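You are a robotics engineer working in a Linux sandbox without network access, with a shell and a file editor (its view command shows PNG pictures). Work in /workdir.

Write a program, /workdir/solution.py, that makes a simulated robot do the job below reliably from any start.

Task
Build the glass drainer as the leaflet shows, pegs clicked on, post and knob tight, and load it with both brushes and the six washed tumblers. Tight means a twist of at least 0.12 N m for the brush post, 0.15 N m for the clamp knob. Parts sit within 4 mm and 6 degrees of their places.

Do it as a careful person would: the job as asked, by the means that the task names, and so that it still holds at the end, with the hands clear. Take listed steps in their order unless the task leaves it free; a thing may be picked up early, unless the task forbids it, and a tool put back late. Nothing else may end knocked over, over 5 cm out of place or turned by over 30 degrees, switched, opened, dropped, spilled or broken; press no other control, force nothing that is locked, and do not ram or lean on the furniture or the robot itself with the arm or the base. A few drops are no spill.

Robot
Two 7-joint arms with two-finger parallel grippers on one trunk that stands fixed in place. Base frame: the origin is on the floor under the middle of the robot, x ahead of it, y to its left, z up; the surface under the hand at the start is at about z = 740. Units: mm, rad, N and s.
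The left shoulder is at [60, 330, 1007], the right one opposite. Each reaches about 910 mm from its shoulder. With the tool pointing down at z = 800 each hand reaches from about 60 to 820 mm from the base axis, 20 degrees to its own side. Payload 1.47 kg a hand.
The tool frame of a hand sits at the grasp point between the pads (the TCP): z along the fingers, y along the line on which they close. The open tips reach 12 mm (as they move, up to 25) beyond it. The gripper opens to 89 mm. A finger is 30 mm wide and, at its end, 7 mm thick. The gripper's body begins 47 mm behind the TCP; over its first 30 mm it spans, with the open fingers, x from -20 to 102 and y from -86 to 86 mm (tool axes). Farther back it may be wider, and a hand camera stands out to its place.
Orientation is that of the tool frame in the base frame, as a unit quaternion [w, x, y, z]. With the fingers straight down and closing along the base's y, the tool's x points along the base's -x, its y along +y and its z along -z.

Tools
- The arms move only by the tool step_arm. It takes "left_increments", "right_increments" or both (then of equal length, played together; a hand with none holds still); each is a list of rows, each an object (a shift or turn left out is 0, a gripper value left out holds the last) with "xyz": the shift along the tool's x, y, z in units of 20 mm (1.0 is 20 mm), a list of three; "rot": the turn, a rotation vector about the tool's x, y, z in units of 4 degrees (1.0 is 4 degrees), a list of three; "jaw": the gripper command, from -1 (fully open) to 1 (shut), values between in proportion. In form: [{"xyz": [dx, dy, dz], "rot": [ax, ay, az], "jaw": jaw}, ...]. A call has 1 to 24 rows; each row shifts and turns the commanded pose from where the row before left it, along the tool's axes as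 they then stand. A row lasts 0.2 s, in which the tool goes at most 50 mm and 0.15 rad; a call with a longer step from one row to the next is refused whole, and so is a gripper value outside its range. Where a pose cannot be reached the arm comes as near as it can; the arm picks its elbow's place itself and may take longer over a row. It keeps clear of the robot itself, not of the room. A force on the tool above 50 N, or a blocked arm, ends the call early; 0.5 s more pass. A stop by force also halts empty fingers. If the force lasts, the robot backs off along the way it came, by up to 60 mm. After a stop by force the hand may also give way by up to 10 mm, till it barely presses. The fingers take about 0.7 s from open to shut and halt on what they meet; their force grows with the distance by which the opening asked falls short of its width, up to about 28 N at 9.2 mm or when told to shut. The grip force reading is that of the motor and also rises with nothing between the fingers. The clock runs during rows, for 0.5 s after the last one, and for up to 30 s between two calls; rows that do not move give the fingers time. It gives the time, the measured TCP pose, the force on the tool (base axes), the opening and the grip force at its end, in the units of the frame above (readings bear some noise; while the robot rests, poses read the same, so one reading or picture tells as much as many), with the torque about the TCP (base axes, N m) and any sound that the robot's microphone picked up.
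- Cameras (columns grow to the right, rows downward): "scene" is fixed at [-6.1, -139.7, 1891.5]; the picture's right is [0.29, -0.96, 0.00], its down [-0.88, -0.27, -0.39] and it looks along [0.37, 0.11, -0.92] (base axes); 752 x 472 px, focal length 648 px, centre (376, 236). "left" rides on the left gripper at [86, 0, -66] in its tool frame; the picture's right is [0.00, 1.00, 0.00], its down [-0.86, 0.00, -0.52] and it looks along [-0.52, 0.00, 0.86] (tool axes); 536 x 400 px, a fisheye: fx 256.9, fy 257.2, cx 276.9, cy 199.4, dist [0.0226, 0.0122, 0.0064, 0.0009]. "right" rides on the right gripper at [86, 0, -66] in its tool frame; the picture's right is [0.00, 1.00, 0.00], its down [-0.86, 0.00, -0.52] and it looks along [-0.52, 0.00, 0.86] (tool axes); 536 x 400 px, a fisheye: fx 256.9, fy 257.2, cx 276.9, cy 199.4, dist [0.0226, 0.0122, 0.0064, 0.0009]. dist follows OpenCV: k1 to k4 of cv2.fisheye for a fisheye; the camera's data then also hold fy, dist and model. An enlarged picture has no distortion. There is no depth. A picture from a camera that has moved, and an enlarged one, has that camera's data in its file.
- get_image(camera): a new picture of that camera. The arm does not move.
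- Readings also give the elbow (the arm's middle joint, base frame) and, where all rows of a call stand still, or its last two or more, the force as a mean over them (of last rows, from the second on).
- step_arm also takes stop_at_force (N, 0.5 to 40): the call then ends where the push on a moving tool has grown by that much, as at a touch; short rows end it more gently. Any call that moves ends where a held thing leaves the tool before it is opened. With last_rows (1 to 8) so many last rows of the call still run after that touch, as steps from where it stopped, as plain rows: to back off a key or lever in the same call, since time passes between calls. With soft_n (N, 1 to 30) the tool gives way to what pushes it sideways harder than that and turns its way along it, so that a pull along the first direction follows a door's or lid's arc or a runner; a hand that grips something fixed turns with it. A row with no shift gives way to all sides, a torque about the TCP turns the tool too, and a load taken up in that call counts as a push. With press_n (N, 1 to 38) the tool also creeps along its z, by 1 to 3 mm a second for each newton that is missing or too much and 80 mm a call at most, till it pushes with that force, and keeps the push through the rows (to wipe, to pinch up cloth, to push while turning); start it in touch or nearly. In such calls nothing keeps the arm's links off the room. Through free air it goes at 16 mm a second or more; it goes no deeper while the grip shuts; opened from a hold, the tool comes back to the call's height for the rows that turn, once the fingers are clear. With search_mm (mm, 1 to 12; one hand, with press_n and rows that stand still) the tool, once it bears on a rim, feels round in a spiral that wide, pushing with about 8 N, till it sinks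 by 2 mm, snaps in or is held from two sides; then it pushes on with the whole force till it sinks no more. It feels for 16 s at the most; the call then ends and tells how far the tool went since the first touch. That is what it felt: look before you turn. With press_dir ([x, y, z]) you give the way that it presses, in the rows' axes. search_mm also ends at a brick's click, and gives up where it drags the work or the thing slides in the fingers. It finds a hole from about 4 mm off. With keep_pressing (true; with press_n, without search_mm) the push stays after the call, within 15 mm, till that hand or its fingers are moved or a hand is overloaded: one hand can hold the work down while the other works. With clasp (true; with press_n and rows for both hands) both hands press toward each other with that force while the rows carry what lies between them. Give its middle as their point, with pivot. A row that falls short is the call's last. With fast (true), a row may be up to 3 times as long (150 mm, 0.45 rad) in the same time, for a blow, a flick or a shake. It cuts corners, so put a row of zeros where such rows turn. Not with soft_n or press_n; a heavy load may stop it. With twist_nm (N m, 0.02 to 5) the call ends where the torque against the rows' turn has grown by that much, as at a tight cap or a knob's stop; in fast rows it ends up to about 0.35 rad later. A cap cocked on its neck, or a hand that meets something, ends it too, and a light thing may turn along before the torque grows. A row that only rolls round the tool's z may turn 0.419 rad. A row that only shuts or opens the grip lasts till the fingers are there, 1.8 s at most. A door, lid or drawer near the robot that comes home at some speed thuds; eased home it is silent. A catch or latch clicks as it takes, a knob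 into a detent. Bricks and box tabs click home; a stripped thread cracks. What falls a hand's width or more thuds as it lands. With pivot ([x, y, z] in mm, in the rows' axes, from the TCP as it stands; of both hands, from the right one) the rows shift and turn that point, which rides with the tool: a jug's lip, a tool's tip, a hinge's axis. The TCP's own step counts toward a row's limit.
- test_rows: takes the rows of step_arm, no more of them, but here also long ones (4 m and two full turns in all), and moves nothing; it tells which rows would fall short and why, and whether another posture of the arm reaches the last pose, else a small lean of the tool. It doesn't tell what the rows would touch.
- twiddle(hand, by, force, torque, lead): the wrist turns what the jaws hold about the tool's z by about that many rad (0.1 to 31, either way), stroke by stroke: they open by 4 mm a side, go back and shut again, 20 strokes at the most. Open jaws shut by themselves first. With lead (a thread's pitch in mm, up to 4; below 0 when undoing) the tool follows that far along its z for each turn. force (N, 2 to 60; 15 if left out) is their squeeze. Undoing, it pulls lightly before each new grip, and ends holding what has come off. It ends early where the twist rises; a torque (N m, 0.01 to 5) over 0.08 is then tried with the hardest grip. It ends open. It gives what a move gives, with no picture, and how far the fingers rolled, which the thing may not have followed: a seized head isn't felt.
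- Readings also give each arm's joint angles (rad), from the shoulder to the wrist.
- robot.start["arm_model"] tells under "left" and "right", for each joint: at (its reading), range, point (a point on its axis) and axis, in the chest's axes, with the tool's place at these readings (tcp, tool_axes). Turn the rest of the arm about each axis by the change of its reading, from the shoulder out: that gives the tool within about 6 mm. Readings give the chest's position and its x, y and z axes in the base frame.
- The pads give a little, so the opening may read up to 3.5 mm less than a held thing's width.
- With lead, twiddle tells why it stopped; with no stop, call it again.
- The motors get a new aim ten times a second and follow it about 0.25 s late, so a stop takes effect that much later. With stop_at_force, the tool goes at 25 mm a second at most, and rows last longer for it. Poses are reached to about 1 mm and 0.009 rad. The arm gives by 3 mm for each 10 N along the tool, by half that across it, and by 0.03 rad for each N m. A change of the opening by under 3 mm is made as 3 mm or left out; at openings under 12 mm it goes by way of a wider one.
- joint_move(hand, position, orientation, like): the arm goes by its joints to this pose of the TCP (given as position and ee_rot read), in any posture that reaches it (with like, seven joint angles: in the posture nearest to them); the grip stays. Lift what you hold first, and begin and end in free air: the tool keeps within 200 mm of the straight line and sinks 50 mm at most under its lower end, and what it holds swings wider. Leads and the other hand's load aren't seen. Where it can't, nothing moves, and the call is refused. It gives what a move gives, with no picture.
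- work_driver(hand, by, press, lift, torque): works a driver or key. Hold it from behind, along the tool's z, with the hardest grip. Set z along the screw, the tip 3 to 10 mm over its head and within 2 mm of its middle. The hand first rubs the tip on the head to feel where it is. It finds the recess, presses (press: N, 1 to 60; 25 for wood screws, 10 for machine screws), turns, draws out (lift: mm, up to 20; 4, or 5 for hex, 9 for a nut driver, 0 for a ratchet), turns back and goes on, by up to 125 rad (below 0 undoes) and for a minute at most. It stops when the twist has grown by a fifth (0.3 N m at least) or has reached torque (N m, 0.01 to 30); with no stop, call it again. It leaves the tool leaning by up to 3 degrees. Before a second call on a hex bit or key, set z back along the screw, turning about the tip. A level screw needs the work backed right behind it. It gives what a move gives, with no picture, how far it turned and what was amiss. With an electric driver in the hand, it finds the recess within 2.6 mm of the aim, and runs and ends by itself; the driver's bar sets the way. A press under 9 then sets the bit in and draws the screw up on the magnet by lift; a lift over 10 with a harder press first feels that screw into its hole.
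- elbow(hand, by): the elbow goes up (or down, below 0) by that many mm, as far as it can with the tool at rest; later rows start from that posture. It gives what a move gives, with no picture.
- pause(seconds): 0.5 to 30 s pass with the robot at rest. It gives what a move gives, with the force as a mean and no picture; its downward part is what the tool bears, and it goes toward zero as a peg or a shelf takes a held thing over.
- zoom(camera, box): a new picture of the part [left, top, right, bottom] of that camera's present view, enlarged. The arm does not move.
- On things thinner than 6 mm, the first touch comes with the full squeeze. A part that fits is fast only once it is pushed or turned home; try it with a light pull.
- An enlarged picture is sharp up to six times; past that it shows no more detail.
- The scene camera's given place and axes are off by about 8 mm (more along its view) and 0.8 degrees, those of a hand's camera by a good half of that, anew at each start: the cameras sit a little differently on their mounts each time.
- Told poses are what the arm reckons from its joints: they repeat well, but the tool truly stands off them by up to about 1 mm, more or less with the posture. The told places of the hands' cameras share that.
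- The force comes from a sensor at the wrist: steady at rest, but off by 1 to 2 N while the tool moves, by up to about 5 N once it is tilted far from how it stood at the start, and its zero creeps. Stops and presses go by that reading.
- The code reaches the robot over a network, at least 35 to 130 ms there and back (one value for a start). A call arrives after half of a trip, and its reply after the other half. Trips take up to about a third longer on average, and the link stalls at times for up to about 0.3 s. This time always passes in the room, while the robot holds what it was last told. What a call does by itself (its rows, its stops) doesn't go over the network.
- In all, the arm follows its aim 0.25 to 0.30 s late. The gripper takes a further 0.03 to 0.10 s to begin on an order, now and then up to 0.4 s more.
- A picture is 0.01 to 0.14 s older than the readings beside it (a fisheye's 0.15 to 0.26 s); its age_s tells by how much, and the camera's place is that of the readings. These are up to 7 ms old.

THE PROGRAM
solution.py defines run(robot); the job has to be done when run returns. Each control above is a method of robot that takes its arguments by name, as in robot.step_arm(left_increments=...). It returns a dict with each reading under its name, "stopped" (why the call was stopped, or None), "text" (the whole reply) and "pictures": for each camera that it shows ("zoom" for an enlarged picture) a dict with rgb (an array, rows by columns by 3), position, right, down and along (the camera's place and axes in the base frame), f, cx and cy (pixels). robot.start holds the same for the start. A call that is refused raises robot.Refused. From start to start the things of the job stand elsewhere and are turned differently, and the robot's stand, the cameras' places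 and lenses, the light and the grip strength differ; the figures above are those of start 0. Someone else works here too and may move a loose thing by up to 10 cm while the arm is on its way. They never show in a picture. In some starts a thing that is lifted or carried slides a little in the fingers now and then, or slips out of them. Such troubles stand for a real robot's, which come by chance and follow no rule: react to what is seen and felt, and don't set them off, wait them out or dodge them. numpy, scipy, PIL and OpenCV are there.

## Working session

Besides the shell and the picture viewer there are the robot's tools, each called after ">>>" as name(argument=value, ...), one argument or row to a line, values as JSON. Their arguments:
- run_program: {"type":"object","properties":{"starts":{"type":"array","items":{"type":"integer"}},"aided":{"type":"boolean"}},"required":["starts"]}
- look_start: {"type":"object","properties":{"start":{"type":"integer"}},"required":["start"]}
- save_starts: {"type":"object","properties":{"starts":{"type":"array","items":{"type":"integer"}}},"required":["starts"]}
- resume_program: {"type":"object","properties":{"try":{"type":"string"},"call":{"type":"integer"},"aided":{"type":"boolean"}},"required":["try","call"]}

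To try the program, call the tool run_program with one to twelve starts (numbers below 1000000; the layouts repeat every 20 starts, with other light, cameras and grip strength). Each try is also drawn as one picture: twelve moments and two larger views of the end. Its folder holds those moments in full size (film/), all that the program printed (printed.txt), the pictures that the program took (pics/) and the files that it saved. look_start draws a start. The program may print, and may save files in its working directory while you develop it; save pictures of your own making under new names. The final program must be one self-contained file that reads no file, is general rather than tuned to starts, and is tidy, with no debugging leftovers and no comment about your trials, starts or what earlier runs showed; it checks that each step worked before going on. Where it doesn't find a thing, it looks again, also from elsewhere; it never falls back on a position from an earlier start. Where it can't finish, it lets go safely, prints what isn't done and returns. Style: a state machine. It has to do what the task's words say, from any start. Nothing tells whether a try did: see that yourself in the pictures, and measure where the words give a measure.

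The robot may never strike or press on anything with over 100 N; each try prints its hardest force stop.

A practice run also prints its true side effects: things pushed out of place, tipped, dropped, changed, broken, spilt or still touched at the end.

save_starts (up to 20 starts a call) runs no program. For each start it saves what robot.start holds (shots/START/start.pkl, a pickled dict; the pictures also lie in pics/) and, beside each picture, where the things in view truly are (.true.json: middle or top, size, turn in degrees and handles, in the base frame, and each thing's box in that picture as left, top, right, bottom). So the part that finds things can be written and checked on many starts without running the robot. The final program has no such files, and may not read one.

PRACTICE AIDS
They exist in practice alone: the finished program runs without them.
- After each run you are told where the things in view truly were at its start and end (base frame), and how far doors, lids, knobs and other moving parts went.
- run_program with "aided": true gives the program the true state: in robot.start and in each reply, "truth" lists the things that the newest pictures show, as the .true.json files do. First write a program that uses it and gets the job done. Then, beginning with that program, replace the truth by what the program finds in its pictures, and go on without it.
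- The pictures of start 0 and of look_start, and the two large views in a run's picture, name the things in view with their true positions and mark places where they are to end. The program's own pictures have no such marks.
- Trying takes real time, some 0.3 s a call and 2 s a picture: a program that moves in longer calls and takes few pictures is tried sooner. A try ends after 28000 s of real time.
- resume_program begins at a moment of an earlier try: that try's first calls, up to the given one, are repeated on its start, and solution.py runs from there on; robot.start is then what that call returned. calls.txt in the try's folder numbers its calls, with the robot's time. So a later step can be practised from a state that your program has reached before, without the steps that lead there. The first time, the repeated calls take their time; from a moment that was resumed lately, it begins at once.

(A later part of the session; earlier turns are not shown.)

View /workdir/tmp/a.png

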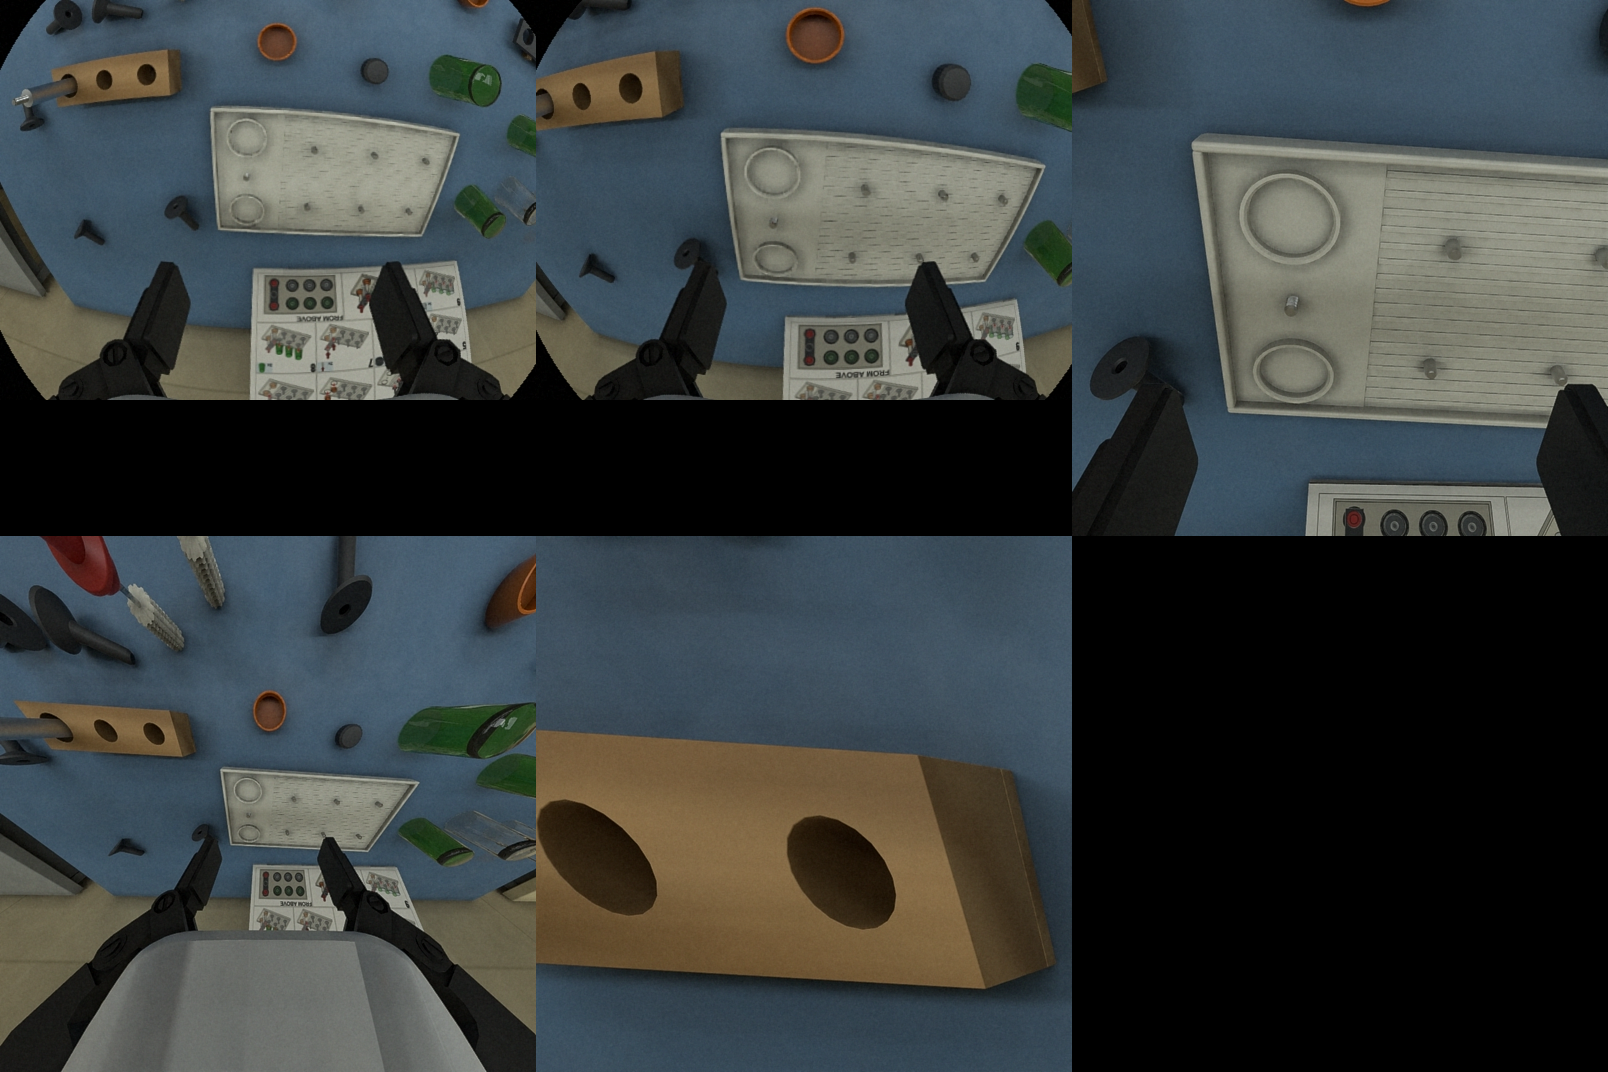

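```bash
cd /workdir; cat > dev/geo.py <<'EOF'
import numpy as np, cv2, pickle
np.set_printoptions(precision=2, suppress=True, linewidth=170)
def axes(c): return np.array([c['right'],c['down'],c['along']],float).T
def rays(c,uv):
    uv=np.atleast_2d(np.array(uv,float))
    x=(uv[:,0]-c['cx'])/c['f']; y=(uv[:,1]-c['cy'])/c.get('fy',c['f'])
    if c.get('model')=='fisheye':
        td=np.hypot(x,y); t=td.copy(); k=c['dist']
        for _ in range(8): t=td/(1+k[0]*t**2+k[1]*t**4+k[2]*t**6+k[3]*t**8)
        s=np.sin(t)/np.maximum(td,1e-9); d=np.c_[x*s,y*s,np.cos(t)]
    else: d=np.c_[x,y,np.ones_like(x)]
    d=d@axes(c).T
    return d/np.linalg.norm(d,axis=1,keepdims=True)
def hit(c,uv,z):
    d=rays(c,uv); p=np.array(c['position'])
    return p+d*((z-p[2])/d[:,2])[:,None]
def proj(c,P):
    q=(np.atleast_2d(P)-c['position'])@axes(c)
    if c.get('model')=='fisheye':
        r=np.hypot(q[:,0],q[:,1]); t=np.arctan2(r,q[:,2]); k=c['dist']
        td=t*(1+k[0]*t**2+k[1]*t**4+k[2]*t**6+k[3]*t**8); s=td/np.maximum(r,1e-9)
        return np.c_[c['cx']+c['f']*q[:,0]*s,c['cy']+c['fy']*q[:,1]*s]
    return np.c_[c['cx']+c['f']*q[:,0]/q[:,2],c['cy']+c['f']*q[:,1]/q[:,2]]
def ortho(c,z,x0=100,x1=850,y0=-700,y1=700,s=1.0):
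    X,Y=np.meshgrid(np.arange(x1,x0,-s),np.arange(y1,y0,-s),indexing='ij')
    uv=proj(c,np.c_[X.ravel(),Y.ravel(),np.full(X.size,z)]).astype(np.float32)
    return cv2.remap(c['rgb'],uv[:,0].reshape(X.shape),uv[:,1].reshape(X.shape),cv2.INTER_LINEAR)
def tile(ims,n,w=None):
    if w: ims=[cv2.resize(i,(w,int(i.shape[0]*w/i.shape[1])),interpolation=cv2.INTER_AREA) for i in ims]
    H=max(i.shape[0] for i in ims); W=max(i.shape[1] for i in ims)
    ims=[cv2.copyMakeBorder(i,0,H-i.shape[0],0,W-i.shape[1],0) for i in ims]
    while len(ims)%n: ims.append(ims[0]*0)
    return np.vstack([np.hstack(ims[i:i+n]) for i in range(0,len(ims),n)])
def save(name,rgb): cv2.imwrite(name,rgb[...,::-1])
EOF
cd dev; python3 -c "
from geo import *
ims=[]
for i in range(20):
    d=pickle.load(open(f'../shots/{i}/start.pkl','rb'))
    print(i,d['left_position'],d['right_position'],d['chest position'],d['left_joint angles'],d['right_joint angles'],d['pictures']['left']['f'],d['pictures']['right']['f'],d['pictures']['scene']['position'])
    o=ortho(d['pictures']['scene'],740)
    for x in range(200,850,100): cv2.line(o,(0,850-x),(1400,850-x),(255,255,0),1); cv2.putText(o,str(x),(0,850-x),0,0.8,(255,255,0),2)
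    for y in range(-600,700,100): cv2.line(o,(700-y,0),(700-y,750),(255,255,0),1); cv2.putText(o,str(y),(700-y,740),0,0.8,(255,255,0),2)
    ims.append(o)
save('../tmp/a.png',ims[0]); save('../tmp/b.png',tile(ims[1:],4,480))
"
```

```text
0 [432.1, 165.7, 1018.1] [396.0, -240.6, 1062.7] [0.1, -0.1, 1007.0] [0.895, -0.265, -0.426, 2.143, -0.124, 1.243, -2.623] [1.114, -0.593, -0.639, 2.182, -0.34, 1.461, -2.538] 256.9 256.9 [  -6.1 -139.7 1891.5]
1 [540.4, 29.3, 984.1] [400.8, -284.4, 1038.8] [0.0, -0.1, 1007.0] [0.099, 0.365, 0.559, 1.58, -0.199, 1.257, -2.452] [1.426, -0.899, -0.873, 2.224, -0.642, 1.593, -2.37] 256.9 256.9 [  11.1 -257.6 2205.6]
2 [400.8, 231.6, 1062.6] [419.4, -196.0, 1084.2] [0.2, 0.0, 1007.0] [0.634, -0.442, -0.281, 2.175, -0.12, 1.396, -2.742] [1.417, -0.52, -0.806, 2.012, -0.367, 1.51, -2.435] 256.9 256.9 [ 133.6  331.5 1859.5]
3 [387.5, 56.4, 1056.9] [569.9, -329.3, 1026.7] [-0.1, 0.0, 1007.0] [0.576, -0.182, 0.11, 1.976, 0.019, 1.344, -2.463] [1.932, -0.688, -1.513, 1.7, -0.689, 1.506, -2.651] 256.9 256.9 [ 300.2  791.8 1491.5]
4 [384.7, 72.7, 1054.1] [428.6, -318.9, 1030.8] [-0.0, -0.1, 1007.0] [0.716, -0.22, -0.04, 2.023, -0.01, 1.339, -2.463] [1.243, -0.719, -0.906, 2.192, -0.55, 1.463, -2.597] 256.9 256.9 [ 269.4  125.3 1874. ]
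5 [427.0, 179.4, 1005.0] [436.2, -155.5, 1034.3] [-0.1, 0.2, 1007.3] [0.675, -0.278, -0.258, 2.206, -0.075, 1.204, -2.686] [1.45, -0.361, -0.874, 2.066, -0.284, 1.325, -2.459] 256.9 256.9 [ 167.3 -413.5 2158.7]
6 [436.9, 153.5, 1053.0] [373.3, -273.5, 1074.7] [-0.1, -0.0, 1007.1] [0.703, -0.223, -0.237, 2.023, -0.052, 1.333, -2.656] [1.258, -0.813, -0.698, 2.199, -0.487, 1.616, -2.431] 256.9 256.9 [ 149.8 -317.2 1914.8]
7 [410.7, 213.2, 1074.9] [428.6, -173.3, 1016.6] [0.1, 0.1, 1006.9] [1.241, -0.524, -0.702, 2.086, -0.33, 1.475, -2.501] [1.157, -0.337, -0.661, 2.161, -0.216, 1.257, -2.552] 256.9 256.9 [  98.3 -330.2 2180.6]
8 [473.5, 247.3, 981.8] [429.9, -171.1, 1066.6] [0.2, 0.1, 1007.1] [1.553, -0.527, -1.166, 2.155, -0.508, 1.253, -2.527] [1.47, -0.443, -0.859, 2.012, -0.333, 1.436, -2.435] 256.9 256.9 [ 188.4 -388.1 2164.1]
9 [446.1, 125.3, 980.4] [430.3, -356.1, 1056.3] [-0.0, 0.1, 1007.1] [0.703, -0.12, -0.206, 2.131, -0.028, 1.126, -2.63] [-1.192, -0.627, 0.84, 2.122, 0.454, 1.482, 2.641] 256.9 256.9 [ 238.9   41.7 1918.5]
10 [437.1, 150.8, 1042.6] [556.6, -274.0, 982.6] [0.0, -0.1, 1007.1] [0.702, -0.215, -0.232, 2.046, -0.051, 1.306, -2.655] [1.979, -0.668, -1.543, 1.848, -0.684, 1.37, -2.534] 256.9 256.9 [ 203.2  165.8 1835.2]
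11 [414.1, 206.0, 1082.4] [386.9, -61.9, 1065.7] [-0.1, 0.0, 1007.1] [1.489, -0.613, -0.838, 2.035, -0.442, 1.548, -2.379] [0.66, -0.192, 0.026, 1.963, 0.005, 1.37, -2.457] 256.9 256.9 [ 289.2   35.6 1901.7]
12 [462.1, 28.4, 1046.3] [434.3, -425.6, 998.1] [-0.1, 0.1, 1007.1] [0.44, 0.08, 0.213, 1.721, -0.017, 1.342, -2.485] [-1.229, -0.475, 0.838, 2.243, 0.367, 1.25, 2.573] 256.9 256.9 [ -29.6  259.1 2153.9]
13 [451.0, 103.1, 1013.3] [478.6, -400.4, 982.1] [-0.0, 0.2, 1006.9] [0.476, -0.086, 0.047, 2.004, 0.003, 1.223, -2.62] [-1.052, -0.239, 0.822, 2.166, 0.19, 1.148, 2.817] 256.9 256.9 [ 350.8  221.2 1826.8]
14 [421.7, 190.9, 1049.3] [404.4, -225.7, 1037.1] [-0.0, -0.0, 1007.0] [0.677, -0.323, -0.264, 2.121, -0.086, 1.335, -2.697] [1.353, -0.651, -0.805, 2.211, -0.457, 1.433, -2.41] 256.9 256.9 [ 128.2  157.8 1900.4]
15 [552.4, 182.4, 980.8] [432.7, -162.3, 1050.3] [-0.1, -0.0, 1007.2] [2.232, -0.674, -1.606, 1.791, -0.689, 1.377, -2.367] [1.15, -0.304, -0.63, 2.047, -0.183, 1.346, -2.559] 256.9 256.9 [ 461.  -370.2 1837.3]
16 [387.8, 53.3, 1055.1] [404.6, -347.9, 1064.5] [-0.1, -0.0, 1006.9] [0.63, -0.173, 0.065, 1.976, 0.012, 1.337, -2.452] [-1.072, -0.679, 0.73, 2.171, 0.433, 1.517, 2.653] 256.9 256.9 [ 159.1  154.5 1879.6]
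17 [460.6, 48.4, 1010.1] [452.7, -417.1, 995.9] [0.1, -0.0, 1007.0] [0.513, 0.042, 0.101, 1.868, -0.005, 1.23, -2.525] [-1.274, -0.433, 0.918, 2.199, 0.361, 1.236, 2.616] 256.9 256.9 [ 165.2   96.  1865. ]
18 [485.9, 221.9, 1006.6] [374.3, -116.5, 1066.8] [0.1, 0.1, 1007.0] [1.648, -0.449, -1.206, 2.044, -0.436, 1.293, -2.538] [0.827, -0.342, -0.192, 2.091, -0.066, 1.388, -2.482] 256.9 256.9 [ 199.1 -171.  1837.7]
19 [590.7, 310.5, 983.8] [423.0, -188.6, 1025.2] [0.0, -0.1, 1007.0] [2.075, -0.609, -1.733, 1.723, -0.62, 1.351, -2.683] [1.415, -0.503, -0.859, 2.164, -0.384, 1.34, -2.426] 256.9 256.9 [ 189.7  333.2 2185.5]
```

View /workdir/tmp/a.png

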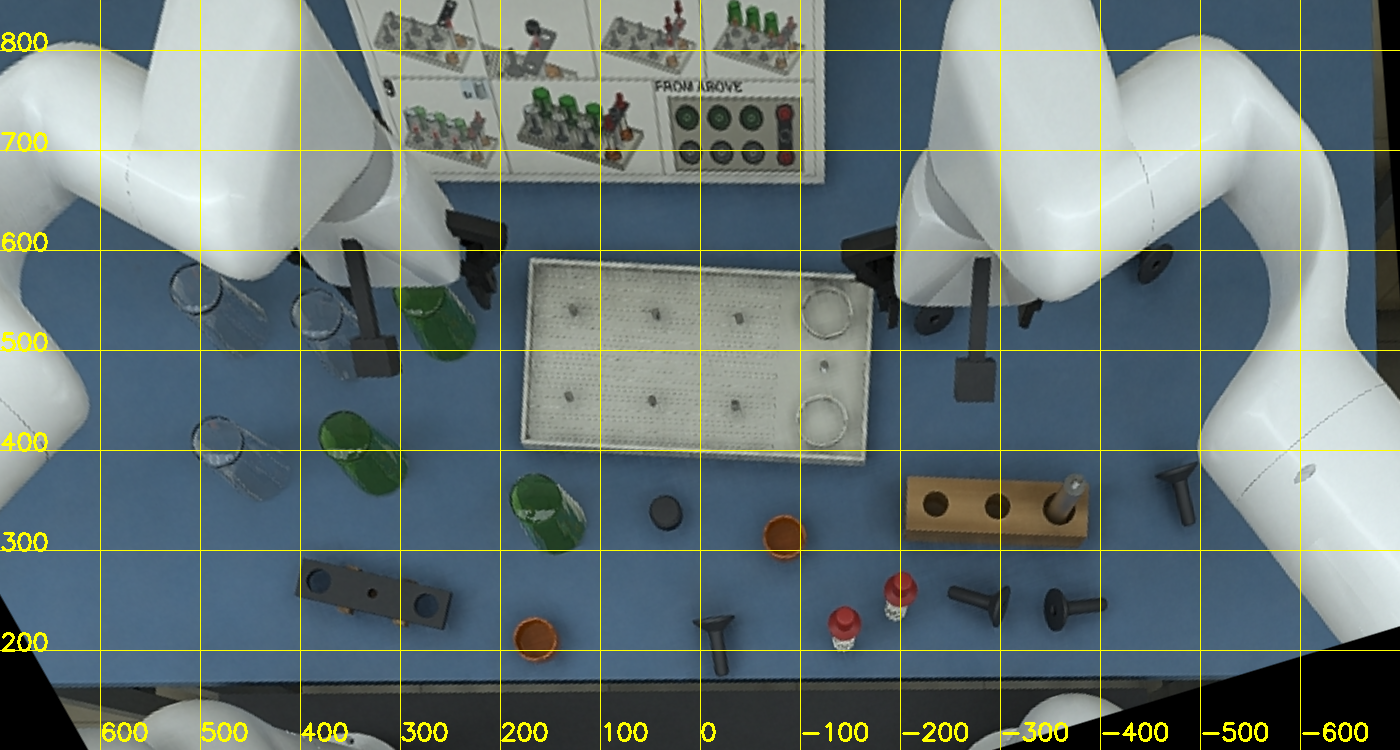

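View /workdir/tmp/b.png

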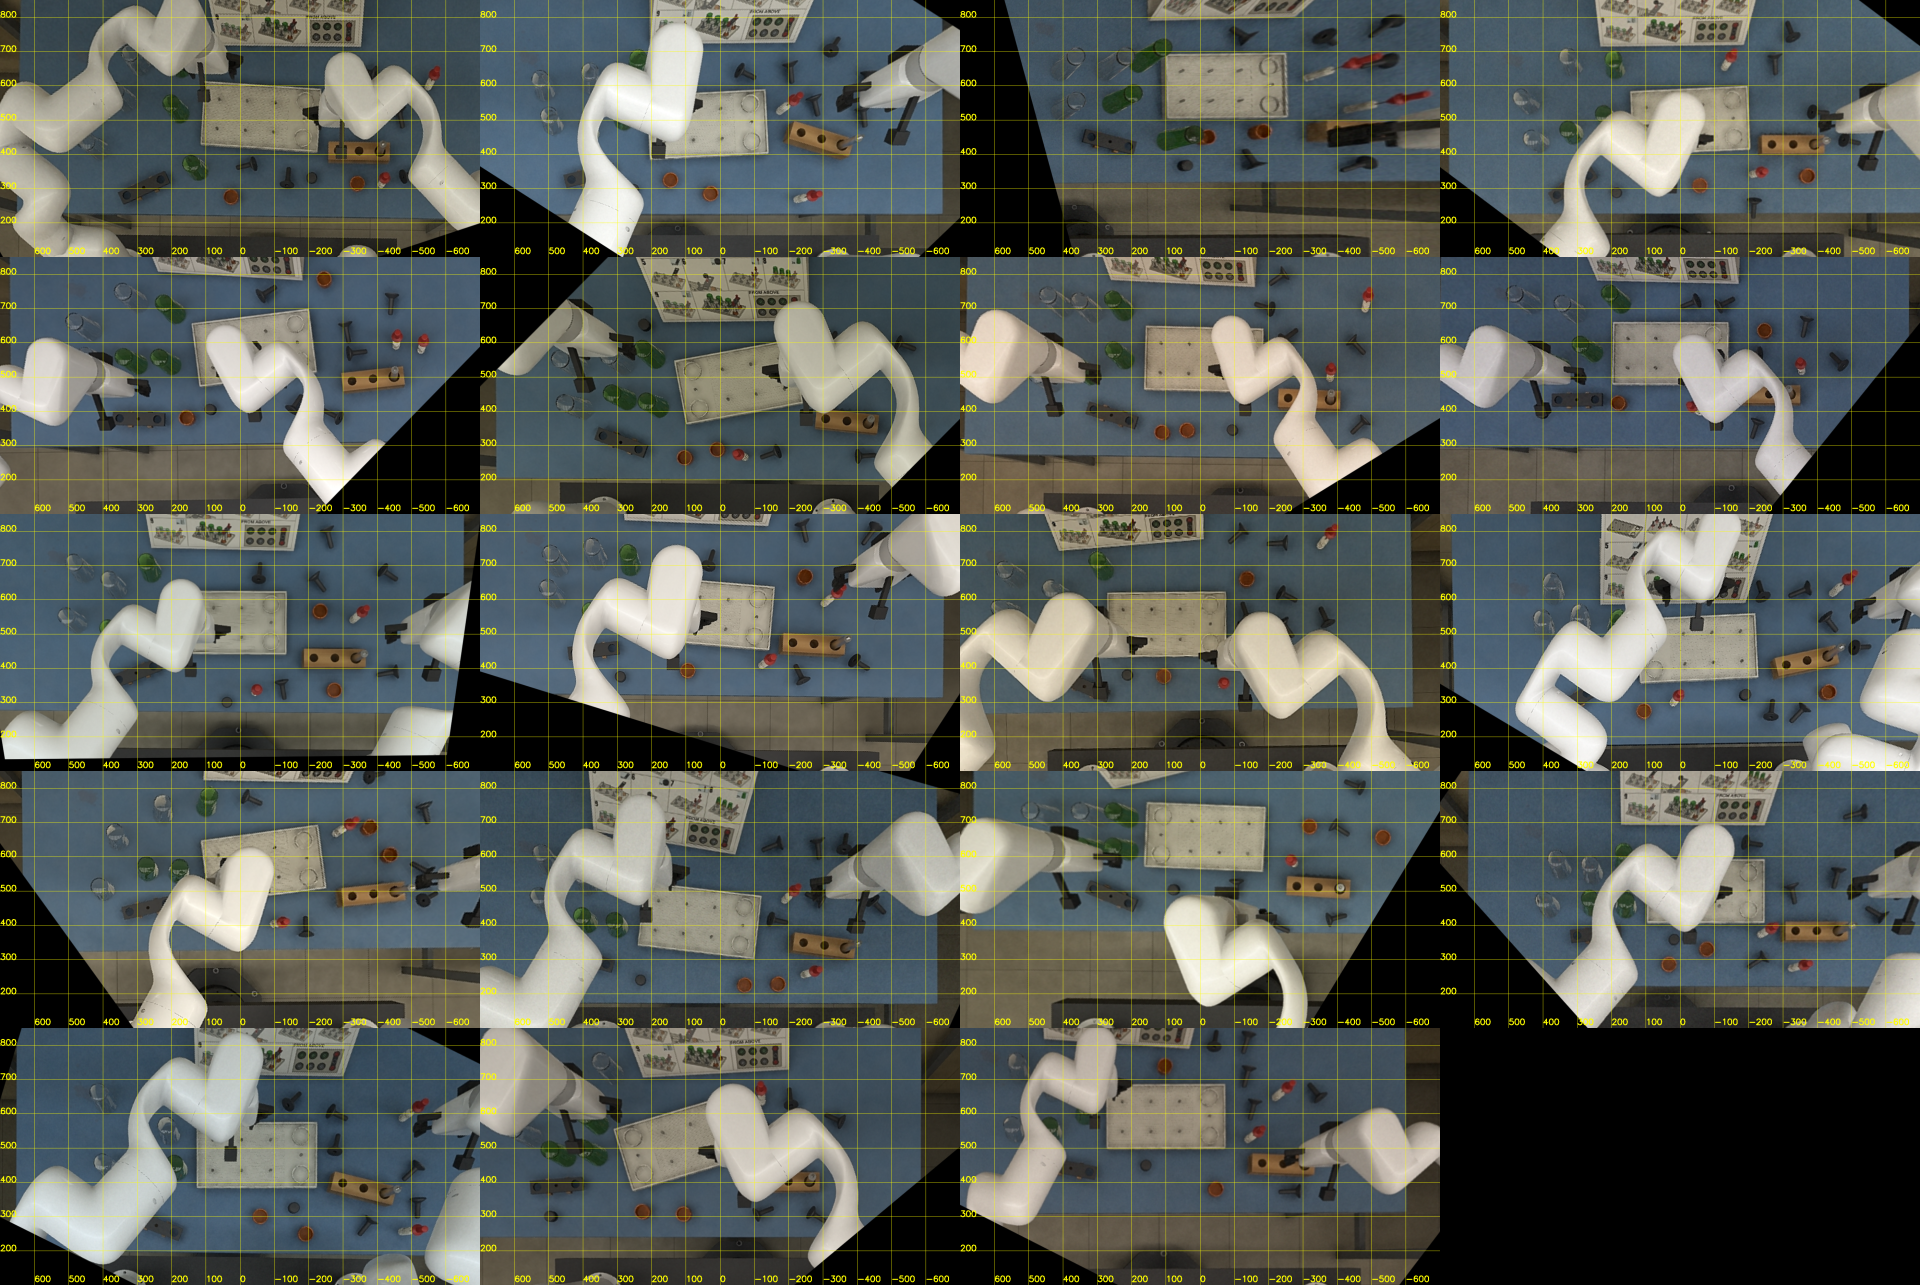

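```bash
cd /workdir; cat > dev/base1.py <<'EOF'
import pickle, time, os, sys
import numpy as np, cv2
from scipy.spatial.transform import Rotation as Rot
np.set_printoptions(precision=2, suppress=True, linewidth=170)
DEG=np.pi/180
def rv(v): return Rot.from_rotvec(v).as_matrix()
def down(yaw=0,tilt=0): return rv([0,0,yaw])@np.diag([-1.,1,-1])@rv([0,tilt,0])
def axes(c): return np.array([c['right'],c['down'],c['along']],float).T
def fish(q):
    k=[0.0226,0.0122,0.0064,0.0009]
    r=np.hypot(q[0],q[1]); t=np.arctan2(r,q[2]); td=t*(1+k[0]*t**2+k[1]*t**4+k[2]*t**6+k[3]*t**8)
    return np.array([276.9+256.9*q[0]/max(r,1e-9)*td,199.4+257.2*q[1]/max(r,1e-9)*td])
CAMR=np.array([[0,1,0],[-0.8554,0,-0.518],[-0.518,0,0.8554]]).T
CAMP=np.array([86.,0,-66])
class X:
    def __init__(s, robot):
        s.robot=robot; s.r=dict(robot.start); s.log=[]; s.n=0; s.cmd={}; s.shots={}
        if 'left_position' not in s.r: s.call('pause',seconds=0.5)
        for h in ('left','right'): s.cmd[h]=s.pose(h)
    def call(s,name,**k):
        t=time.time()
        r=getattr(s.robot,name)(**k); s.n+=1
        if 'left_position' in r: s.r=r
        s.log.append((name,k,{a:b for a,b in r.items() if a!='pictures'}))
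        s.dt=time.time()-t
        return r
    def pose(s,h):
        q=s.r[h+'_ee_rot']
        return np.array(s.r[h+'_position']), Rot.from_quat([q[1],q[2],q[3],q[0]]).as_matrix()
    def rows(s,p0,R0,p1,R1,step=40,astep=0.14,jaw=None):
        w=Rot.from_matrix(R0.T@R1).as_rotvec()
        n=max(1,int(np.ceil(max(np.linalg.norm(p1-p0)/step,np.linalg.norm(w)/astep))))
        out=[]
        for i in range(n):
            R=R0@rv(w*i/n)
            d={'xyz':(R.T@(p1-p0)/n/20).tolist(),'rot':(w/n/(4*DEG)).tolist()}
            if jaw is not None: d['jaw']=jaw
            out.append(d)
        return out
    def go(s,h,p=None,R=None,jaw=None,step=40,astep=0.14,still=0,show=True,sync=False,**k):
        p0,R0=s.pose(h) if sync else s.cmd[h]
        p=p0 if p is None else np.array(p,float); R=R0 if R is None else R
        rows=s.rows(p0,R0,p,R,step,astep,jaw)+[{}]*still
        for i in range(0,len(rows),24):
            r=s.call('step_arm',**{h+'_increments':rows[i:i+24]},**k)
            if r['stopped']: break
        p1,R1=s.pose(h)
        s.cmd[h]=(p,R)
        if r['stopped'] or np.linalg.norm(p1-p)>3 or 'press_n' in k: s.cmd[h]=(p1,R1)
        if show: print(s.n,h,'go',p,'err',p1-p,Rot.from_matrix(R1@R.T).as_rotvec()/DEG,'w',r[h+'_width'],r[h+'_gripper_force'],'F',r[h+'_ft_force'],'stop',r['stopped'],'t',r['time'],s.extra(r))
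        return r
    def extra(s,r):
        return [l for l in r['text'].split('\n') if not l.startswith(('time','left_','right_','chest')) and 'joints allow' not in l]
    def rel(s,h,d,**k): return s.go(h,s.cmd[h][0]+d,**k)
    def shot(s,name,h,target=None,rad=50,box=None):
        if target is None and box is None: c=s.call('get_image',camera=h)['pictures'][h]
        else:
            if box is None:
                p,R=s.pose(h); q=CAMR.T@(R.T@(np.array(target)-p)-CAMP); u=fish(q); w=rad/np.linalg.norm(q)*257
                box=[max(0,u[0]-w),max(0,u[1]-w),min(536,u[0]+w),min(400,u[1]+w)]
            c=s.call('zoom',camera=h,box=[int(b) for b in box])['pictures']['zoom']
        c=dict(c); c['read']={a:b for a,b in s.r.items() if a not in('pictures','arm_model')}; c['hand']=h
        s.shots[name]=c; return c
    def aim(s,h,target,dist,yaw=0,tilt=0,up=8):
        R=down(yaw*DEG,tilt*DEG); d=R@CAMR@np.array([0,-np.sin(up*DEG),np.cos(up*DEG)])
        return s.go(h,np.array(target)-d*dist-R@CAMP,R,still=1)
    def save(s,name='log.pkl'):
        pickle.dump((s.shots,s.log),open(name,'wb'))
EOF
cat > dev/e2.py <<'EOF'
def run(robot):
    x=X(robot)
    try: main(x)
    finally: x.save()
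def main(x):
    x.go('left',[350,400,1050],down(0))
    T=np.array([490,0,745.])
    for h,sg in (('right',1),('left',-1)):
        for i,(d,yaw,tilt) in enumerate([(380,0,0),(300,0,25),(300,40*sg,0),(300,-30*sg,10),(300,90*sg,15),(260,0,-10)]):
            x.aim(h,T,d,yaw,tilt)
            x.shot(f'tray_{h}_{i}',h,T,175)
            if i in(1,5):
                x.shot(f'trayA_{h}_{i}',h,T+[0,-110,0],85); x.shot(f'trayB_{h}_{i}',h,T+[0,90,0],90)
        x.go(h,[470,0,900],down(0))
        for j,jaw in enumerate((-1,0,1)):
            x.go(h,jaw=jaw,still=4)
            x.shot(f'fing_{h}_{j}',h,box=[130,200,430,400])
        x.go(h,[350,-330*sg,1000],down(0),jaw=-1)
    for name,h,t,rad in [('knob','right',[338,34,750],35),('cup','right',[312,-84,750],40),('brush','right',[235,-196,800],75),('peg1','right',[247,-280,755],50),('peg2','right',[360,-480,755],50),('post','right',[342,-355,810],85),
                     ('plate','left',[255,325,750],90),('green','left',[325,140,790],75),('clear','left',[385,440,790],75)]:
        sg=1 if h=='right' else -1
        for i,(d,yaw,tilt) in enumerate([(260,0,15),(280,60*sg,-15),(280,130*sg,-15)]):
            x.aim(h,t,d+(30 if rad>70 else 0),yaw,tilt)
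            x.shot(f'{name}_{i}',h,t,rad)
        x.go(h,x.cmd[h][0]*[1,1,0]+[0,0,1000],down(0))
        if name=='post': x.go(h,[350,-400,1000])
EOF
cat dev/base1.py dev/e2.py > solution.py
```

```text
(no output)
```

>>> run_program(
  starts=[0],
)

```text
start 0: the program ran to its end; ended at 129 s after 113 calls; force stops 0; side effects: none; picture: runs/005_start0/film.png
truly, at the start (base frame, mm): 
truly, at the end (base frame, mm): 
0.9] [-0.46  0.11  0.23] w 88.9 0.0 F [0.1, 0.4, -0.1] stop None t 103.3 []
92 right go [ 350. -400. 1000.] err [ 0.   0.4 -0.3] [-0.46  0.23  0.34] w 88.9 0.0 F [0.3, 0.1, -0.5] stop None t 104.3 []
93 left go [279.64 325.   951.03] err [-0.24 -0.6   1.87] [0.03 0.06 0.23] w 88.9 0.1 F [0.0, -0.1, -0.3] stop None t 106.5 []
95 left go [209.23 404.28 952.13] err [ 41.37 -48.08   0.67] [ 9.59 15.94 34.71] w 88.9 0.1 F [0.2, -0.2, -0.5] stop None t 108.3 ["left hand out of reach, approached as far as the arm can: row 4 (row 4: the arm would meet the robot's body; short by 4.0 mm and 0.052 rad)"]
97 left go [313.85 395.13 952.13] err [-39.15 -24.63   1.47] [12.35  5.87 65.27] w 88.9 0.1 F [0.2, 0.0, -0.7] stop None t 110.2 ['left hand out of reach, approached as far as the arm can: row 6 (row 6: joint 2, 7 at its end (1 is at the shoulder); short by 4.0 mm and 0.105 rad)']
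99 left go [ 274.7  370.5 1000. ] err [ 0.5  0.3 -0.6] [ 0.11 -0.11  0.34] w 88.9 0.1 F [0.2, 0.1, -0.9] stop None t 112.5 []
100 left go [349.64 140.   991.03] err [ 0.36 -0.2  -0.13] [ 0.14 -0.3   0.21] w 88.9 0.1 F [0.3, 0.0, -0.4] stop None t 114.8 []
102 left go [279.23 219.28 992.13] err [-0.23  0.32 -0.53] [ 0.1  -0.59  0.01] w 88.9 0.0 F [0.1, 0.2, -0.4] stop None t 117.5 []
104 left go [383.85 210.13 992.13] err [-63.75   5.37   0.27] [ 0.04 -0.02 42.45] w 88.9 0.2 F [0.3, 0.2, -0.5] stop None t 119.1 ['left hand out of reach, approached as far as the arm can: row 4 (row 4: joint 2, 7 at its end (1 is at the shoulder); short by 5.0 mm and 0.052 rad)']
106 left go [ 320.1  215.5 1000. ] err [ 0.2 -0.4 -0.5] [0.34 0.   0.23] w 88.9 0.1 F [0.5, 0.1, -0.4] stop None t 122.2 []
107 left go [409.64 440.   991.03] err [ 0.46  0.6  -0.03] [ 0.  -0.3  0. ] w 88.9 0.0 F [0.2, -0.4, -0.7] stop None t 124.4 []
109 left go [339.23 519.28 992.13] err [ 22.87 -25.48   0.47] [ 5.02  8.74 18.7 ] w 88.9 0.1 F [0.5, -0.2, -0.6] stop None t 126.5 ['left hand out of reach, approached as far as the arm can: row 7 (row 7: joint 2, 7 at its end (1 is at the shoulder); short by 11.0 mm and 0.122 rad)']
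111 left go [443.85 510.13 992.13] err [-81.55 -16.33   1.47] [10.22  4.63 88.36] w 88.9 0.1 F [0.5, -0.2, -0.6] stop None t 127.4 ['left hand out of reach, approached as far as the arm can: row 1 (row 1: joint 2, 7 at its end (1 is at the shoulder); short by 7.0 mm and 0.122 rad)']
113 left go [ 362.3  493.8 1000. ] err [-0.1 -0.4 -0.5] [ 0.11 -0.23  0.  ] w 88.9 0.1 F [0.4, 0.2, -0.5] stop None t 129.3 []
```

```bash
cd /workdir; cut -c1-260 runs/005_start0/printed.txt | head -48; cd dev; python3 -c "
from geo import *
S,L=pickle.load(open('../runs/005_start0/log.pkl','rb'))
print(list(S))
save('../tmp/a.png',tile([S[k]['rgb'] for k in S if k.startswith(('knob','cup','brush'))],3))
save('../tmp/b.png',tile([S[k]['rgb'] for k in S if k.startswith(('peg','post'))],3))
save('../tmp/c.png',tile([S[k]['rgb'] for k in S if k.startswith(('plate','green','clear'))],3))
save('../tmp/d.png',tile([S[k]['rgb'] for k in S if k.startswith(('fing'))],3))
save('../tmp/e.png',tile([S[k]['rgb'] for k in S if k.startswith(('tray')) and 'right' in k],4,450))
"
```

```text
1 left go [ 350.  400. 1050.] err [-0.7  1.1 -0.3] [-0.23 -0.11 -0.11] w 88.9 0.1 F [0.9, -0.1, -0.5] stop None t 2.0 []
2 right go [ 426.31    0.   1028.28] err [ 0.09  0.7  -0.28] [ 0.11  0.   -0.23] w 88.9 0.1 F [0.1, -0.1, -0.1] stop None t 4.2 []
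4 right go [549.49   0.   948.7 ] err [ 0.11 -1.1  -0.7 ] [0.14 0.07 0.09] w 88.9 0.1 F [0.9, -0.2, -0.4] stop None t 5.9 []
8 right go [465.35 -20.68 954.75] err [0.45 0.18 0.35] [ 0.18  0.19 -0.01] w 88.9 0.0 F [0.2, 0.0, -0.1] stop None t 8.2 []
10 right go [494.1   -2.37 957.15] err [-0.2   0.27 -0.55] [ 0.17  0.05 -0.15] w 88.9 0.1 F [0.3, 0.2, -0.3] stop None t 10.9 []
12 right go [490.    23.21 955.93] err [ 1.2  -3.21  0.17] [  0.45  -0.53 -17.08] w 88.9 0.1 F [0.3, -0.1, -0.1] stop None t 14.4 ['right hand out of reach, approached as far as the arm can: row 14 (row 14: joint 7 at its end (1 is at the shoulder); short by 2
14 right go [443.79   0.   912.5 ] err [-0.79 -0.    0.2 ] [ 0.   -0.21  0.  ] w 88.9 0.0 F [-0.1, 0.2, -0.2] stop None t 17.2 []
18 right go [470.   0. 900.] err [-0.4 -0.2  0. ] [ 0.11 -0.23  0.23] w 88.9 0.0 F [-0.1, 0.2, 0.0] stop None t 18.5 []
19 right go [470.   0. 900.] err [-0.2 -0.4  0.2] [ 0.   -0.34  0.11] w 88.9 0.1 F [0.0, 0.0, -0.1] stop None t 20.1 []
21 right go [470.   0. 900.] err [-0.2 -0.4  0.2] [ 0.   -0.34  0.11] w 44.8 0.1 F [0.1, 0.0, -0.2] stop None t 22.2 []
23 right go [470.   0. 900.] err [-0.2 -0.4  0.2] [ 0.   -0.34  0.11] w 0.0 21.8 F [0.0, 0.1, -0.1] stop None t 24.3 []
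25 right go [ 350. -330. 1000.] err [-0.1  0.6 -0.2] [ 0.   -0.11  0.23] w 88.9 0.0 F [0.1, 0.0, 0.0] stop None t 27.7 []
26 left go [ 426.31    0.   1028.28] err [-0.81 -0.7  -0.58] [-0.11 -0.34 -0.11] w 88.9 0.1 F [0.6, -0.2, -0.5] stop None t 30.9 []
28 left go [549.49   0.   948.7 ] err [-0.19  0.3   0.  ] [ 0.11 -0.18 -0.02] w 88.9 0.0 F [0.6, -0.4, 0.0] stop None t 32.7 []
32 left go [465.35  20.68 954.75] err [-0.25  0.22 -0.25] [-0.11  0.04  0.01] w 88.9 0.0 F [0.1, -0.2, -0.1] stop None t 35.0 []
34 left go [494.1    2.37 957.15] err [-0.   -0.47 -0.05] [ 0.22 -0.08  0.12] w 88.9 0.0 F [0.6, -0.6, -0.2] stop None t 37.7 []
36 left go [490.   -23.21 955.93] err [-1.3   4.21 -0.93] [-0.71 -0.84 16.37] w 88.9 0.1 F [0.8, -0.2, -0.3] stop None t 41.2 ['left hand out of reach, approached as far as the arm can: row 14 (row 14: joint 7 at its end (1 is at the shoulder); short by 3.0 mm
38 left go [443.79   0.   912.5 ] err [-0.19 -0.5   0.9 ] [ 0.12  0.02 -0.1 ] w 88.9 0.1 F [0.3, -0.5, 0.0] stop None t 44.1 []
42 left go [470.   0. 900.] err [-1.  -0.8  0.4] [ 0.11  0.11 -0.34] w 88.9 0.0 F [0.3, -0.2, -0.2] stop None t 45.4 []
43 left go [470.   0. 900.] err [-0.5 -0.6  0.4] [ 0.11  0.   -0.34] w 88.9 0.1 F [0.2, -0.1, -0.2] stop None t 47.0 []
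45 left go [470.   0. 900.] err [-0.5 -0.6  0.3] [ 0.11  0.   -0.34] w 44.1 0.1 F [0.2, -0.1, -0.3] stop None t 49.0 []
47 left go [470.   0. 900.] err [-0.5 -0.6  0.3] [ 0.11  0.   -0.34] w 0.0 21.4 F [0.0, -0.1, -0.3] stop None t 51.1 []
49 left go [ 350.  330. 1000.] err [ 0.6 -1.6  1.5] [0.11 0.11 0.11] w 88.9 0.0 F [0.1, -0.3, -0.2] stop None t 54.6 []
50 right go [366.91  34.   921.34] err [ 0.29 -0.1  -0.34] [ 0.13 -0.3   0.1 ] w 88.9 0.1 F [0.4, -0.2, 0.0] stop None t 57.5 []
52 right go [301.5  -29.22 928.56] err [ 0.4   0.42 -0.16] [-0.01 -0.54  0.1 ] w 88.9 0.0 F [0.2, 0.3, -0.4] stop None t 60.2 []
54 right go [384.92 -21.92 928.56] err [-43.12  -4.28   0.44] [  0.07  -0.3  -35.22] w 88.9 0.1 F [0.4, 0.0, -0.6] stop None t 62.7 ['right hand out of reach, approached as far as the arm can: row 5 (row 5: joint 2, 7 at its end (1 is at the shoulder); short b
56 right go [ 341.8  -26.2 1000. ] err [-0.1  0.7 -0.4] [-0.34  0.11 -0.11] w 88.9 0.1 F [0.0, 0.3, 0.0] stop None t 65.9 []
57 right go [340.91 -84.   921.34] err [-0.71  0.2   0.06] [-0.01  0.06 -0.11] w 88.9 0.1 F [0.2, -0.1, 0.1] stop None t 67.2 []
59 right go [ 275.5  -147.22  928.56] err [-0.4   0.32  0.24] [-0.18  0.04 -0.1 ] w 88.9 0.0 F [0.1, 0.5, -0.5] stop None t 69.9 []
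61 right go [ 358.92 -139.92  928.56] err [-49.12  -2.08   1.14] [ -0.54   0.1  -40.21] w 88.9 0.1 F [0.1, 0.6, -0.4] stop None t 71.6 ['right hand out of reach, approached as far as the arm can: row 5 (row 5: joint 2, 7 at its end (1 is at the shoulder); shor
63 right go [ 309.8 -142.  1000. ] err [ 0.5 -0.2  0.4] [ 0.23 -0.23 -0.23] w 88.9 0.0 F [0.3, 0.2, 0.1] stop None t 74.7 []
64 right go [ 259.64 -196.   1001.03] err [-0.14 -0.2   0.27] [ 0.1  -0.07 -0.13] w 88.9 0.0 F [0.4, 0.1, 0.0] stop None t 75.9 []
66 right go [ 189.23 -275.28 1002.13] err [20.27 23.28 -0.63] [ -4.64   7.66 -17.03] w 88.9 0.1 F [0.1, 0.6, -0.2] stop None t 78.0 ["right hand out of reach, approached as far as the arm can: row 7 (row 7: the arm would meet the robot's body; short by 7.0 mm 
68 right go [ 293.85 -266.13 1002.13] err [-32.15   5.63   1.57] [ -3.28   1.7  -33.01] w 88.9 0.0 F [0.2, 0.3, -0.4] stop None t 80.2 ['right hand out of reach, approached as far as the arm can: row 8 (row 8: joint 2, 7 at its end (1 is at the shoulder); shor
70 right go [ 261.7 -260.5 1000. ] err [-0.3  0.2  0.4] [-0.46 -0.11  0.  ] w 88.9 0.0 F [-0.1, 0.3, 0.1] stop None t 83.5 []
71 right go [ 275.91 -280.    926.34] err [-0.51 -0.6  -0.24] [-0.34  0.17  0.04] w 88.9 0.0 F [0.4, 0.1, -0.1] stop None t 84.7 []
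73 right go [ 210.5  -343.22  933.56] err [39.9  38.82 -4.16] [ -9.72  16.47 -35.85] w 88.9 0.1 F [0.2, 0.2, 0.0] stop None t 87.5 ["right hand out of reach, approached as far as the arm can: row 4 (row 4: the arm would meet the robot's body; short by 5.0 mm a
75 right go [ 293.92 -335.92  933.56] err [-42.12  30.32  -4.16] [ -19.31    8.45 -100.44] w 88.9 0.1 F [0.1, 0.2, -0.2] stop None t 88.4 ["right hand out of reach, approached as far as the arm can: row 1 (row 1: the arm would meet the robot's body; short by 1
77 right go [ 251.8 -305.6 1000. ] err [-0.1 -0.6  0.6] [-0.11 -0.34 -0.11] w 88.9 0.1 F [0.1, 0.4, -0.2] stop None t 89.9 []
78 right go [ 388.91 -480.    926.34] err [ 0.39 -0.8   0.36] [ 0.11 -0.18 -0.01] w 88.9 0.1 F [0.4, 0.2, -0.1] stop None t 91.9 []
80 right go [ 323.5  -543.22  933.56] err [33.   31.92 -3.16] [ -7.48  13.1  -29.04] w 88.9 0.0 F [0.2, 0.1, -0.4] stop None t 93.5 ['right hand out of reach, approached as far as the arm can: row 5 (row 5: joint 2, 7 at its end (1 is at the shoulder); short b
82 right go [ 406.92 -535.92  933.56] err [-50.12  24.92  -2.56] [-15.91   7.15 -98.09] w 88.9 0.0 F [0.0, 0.4, -0.1] stop None t 94.6 ['right hand out of reach, approached as far as the arm can: row 1 (row 1: joint 2, 7 at its end (1 is at the shoulder); shor
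84 right go [ 356.8 -511.  1000. ] err [-0.3  0.   0.1] [ 0.11  0.11 -0.34] w 88.9 0.1 F [0.0, 0.4, -0.3] stop None t 96.0 []
85 right go [ 366.64 -355.   1011.03] err [ 0.66 -0.2   0.77] [ 0.11 -0.05 -0.01] w 88.9 0.0 F [0.2, 0.0, -0.1] stop None t 97.7 []
87 right go [ 296.23 -434.28 1012.13] err [5.97 6.88 2.17] [-1.05  2.43 -4.92] w 88.9 0.1 F [0.1, 0.5, -0.6] stop None t 100.1 ['right hand out of reach, approached as far as the arm can: row 9 (row 9: joint 2, 7 at its end (1 is at the shoulder); short by 9.0
89 right go [ 400.85 -425.13 1012.13] err [-97.55  -1.77   3.07] [ -2.53   1.47 -74.39] w 88.9 0.0 F [0.3, 0.7, -0.5] stop None t 101.0 ['right hand out of reach, approached as far as the arm can: row 1 (row 1: joint 2, 7 at its end (1 is at the shoulder); sho
91 right go [ 303.3 -426.9 1000. ] err [-0.1  0.1 -0.9] [-0.46  0.11  0.23] w 88.9 0.0 F [0.1, 0.4, -0.1] stop None t 103.3 []
92 right go [ 350. -400. 1000.] err [ 0.   0.4 -0.3] [-0.46  0.23  0.34] w 88.9 0.0 F [0.3, 0.1, -0.5] stop None t 104.3 []
['tray_right_0', 'tray_right_1', 'trayA_right_1', 'trayB_right_1', 'tray_right_2', 'tray_right_3', 'tray_right_4', 'tray_right_5', 'trayA_right_5', 'trayB_right_5', 'fing_right_0', 'fing_right_1', 'fing_right_2', 'tray_left_0', 'tray_left_1', 'trayA_left_1', 'trayB_left_1', 'tray_left_2', 'tray_left_3', 'tray_left_4', 'tray_left_5', 'trayA_left_5', 'trayB_left_5', 'fing_left_0', 'fing_left_1', 'fing_left_2', 'knob_0', 'knob_1', 'knob_2', 'cup_0', 'cup_1', 'cup_2', 'brush_0', 'brush_1', 'brush_2', 'peg1_0', 'peg1_1', 'peg1_2', 'peg2_0', 'peg2_1', 'peg2_2', 'post_0', 'post_1', 'post_2', 'plate_0', 'plate_1', 'plate_2', 'green_0', 'green_1', 'green_2', 'clear_0', 'clear_1', 'clear_2']
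```

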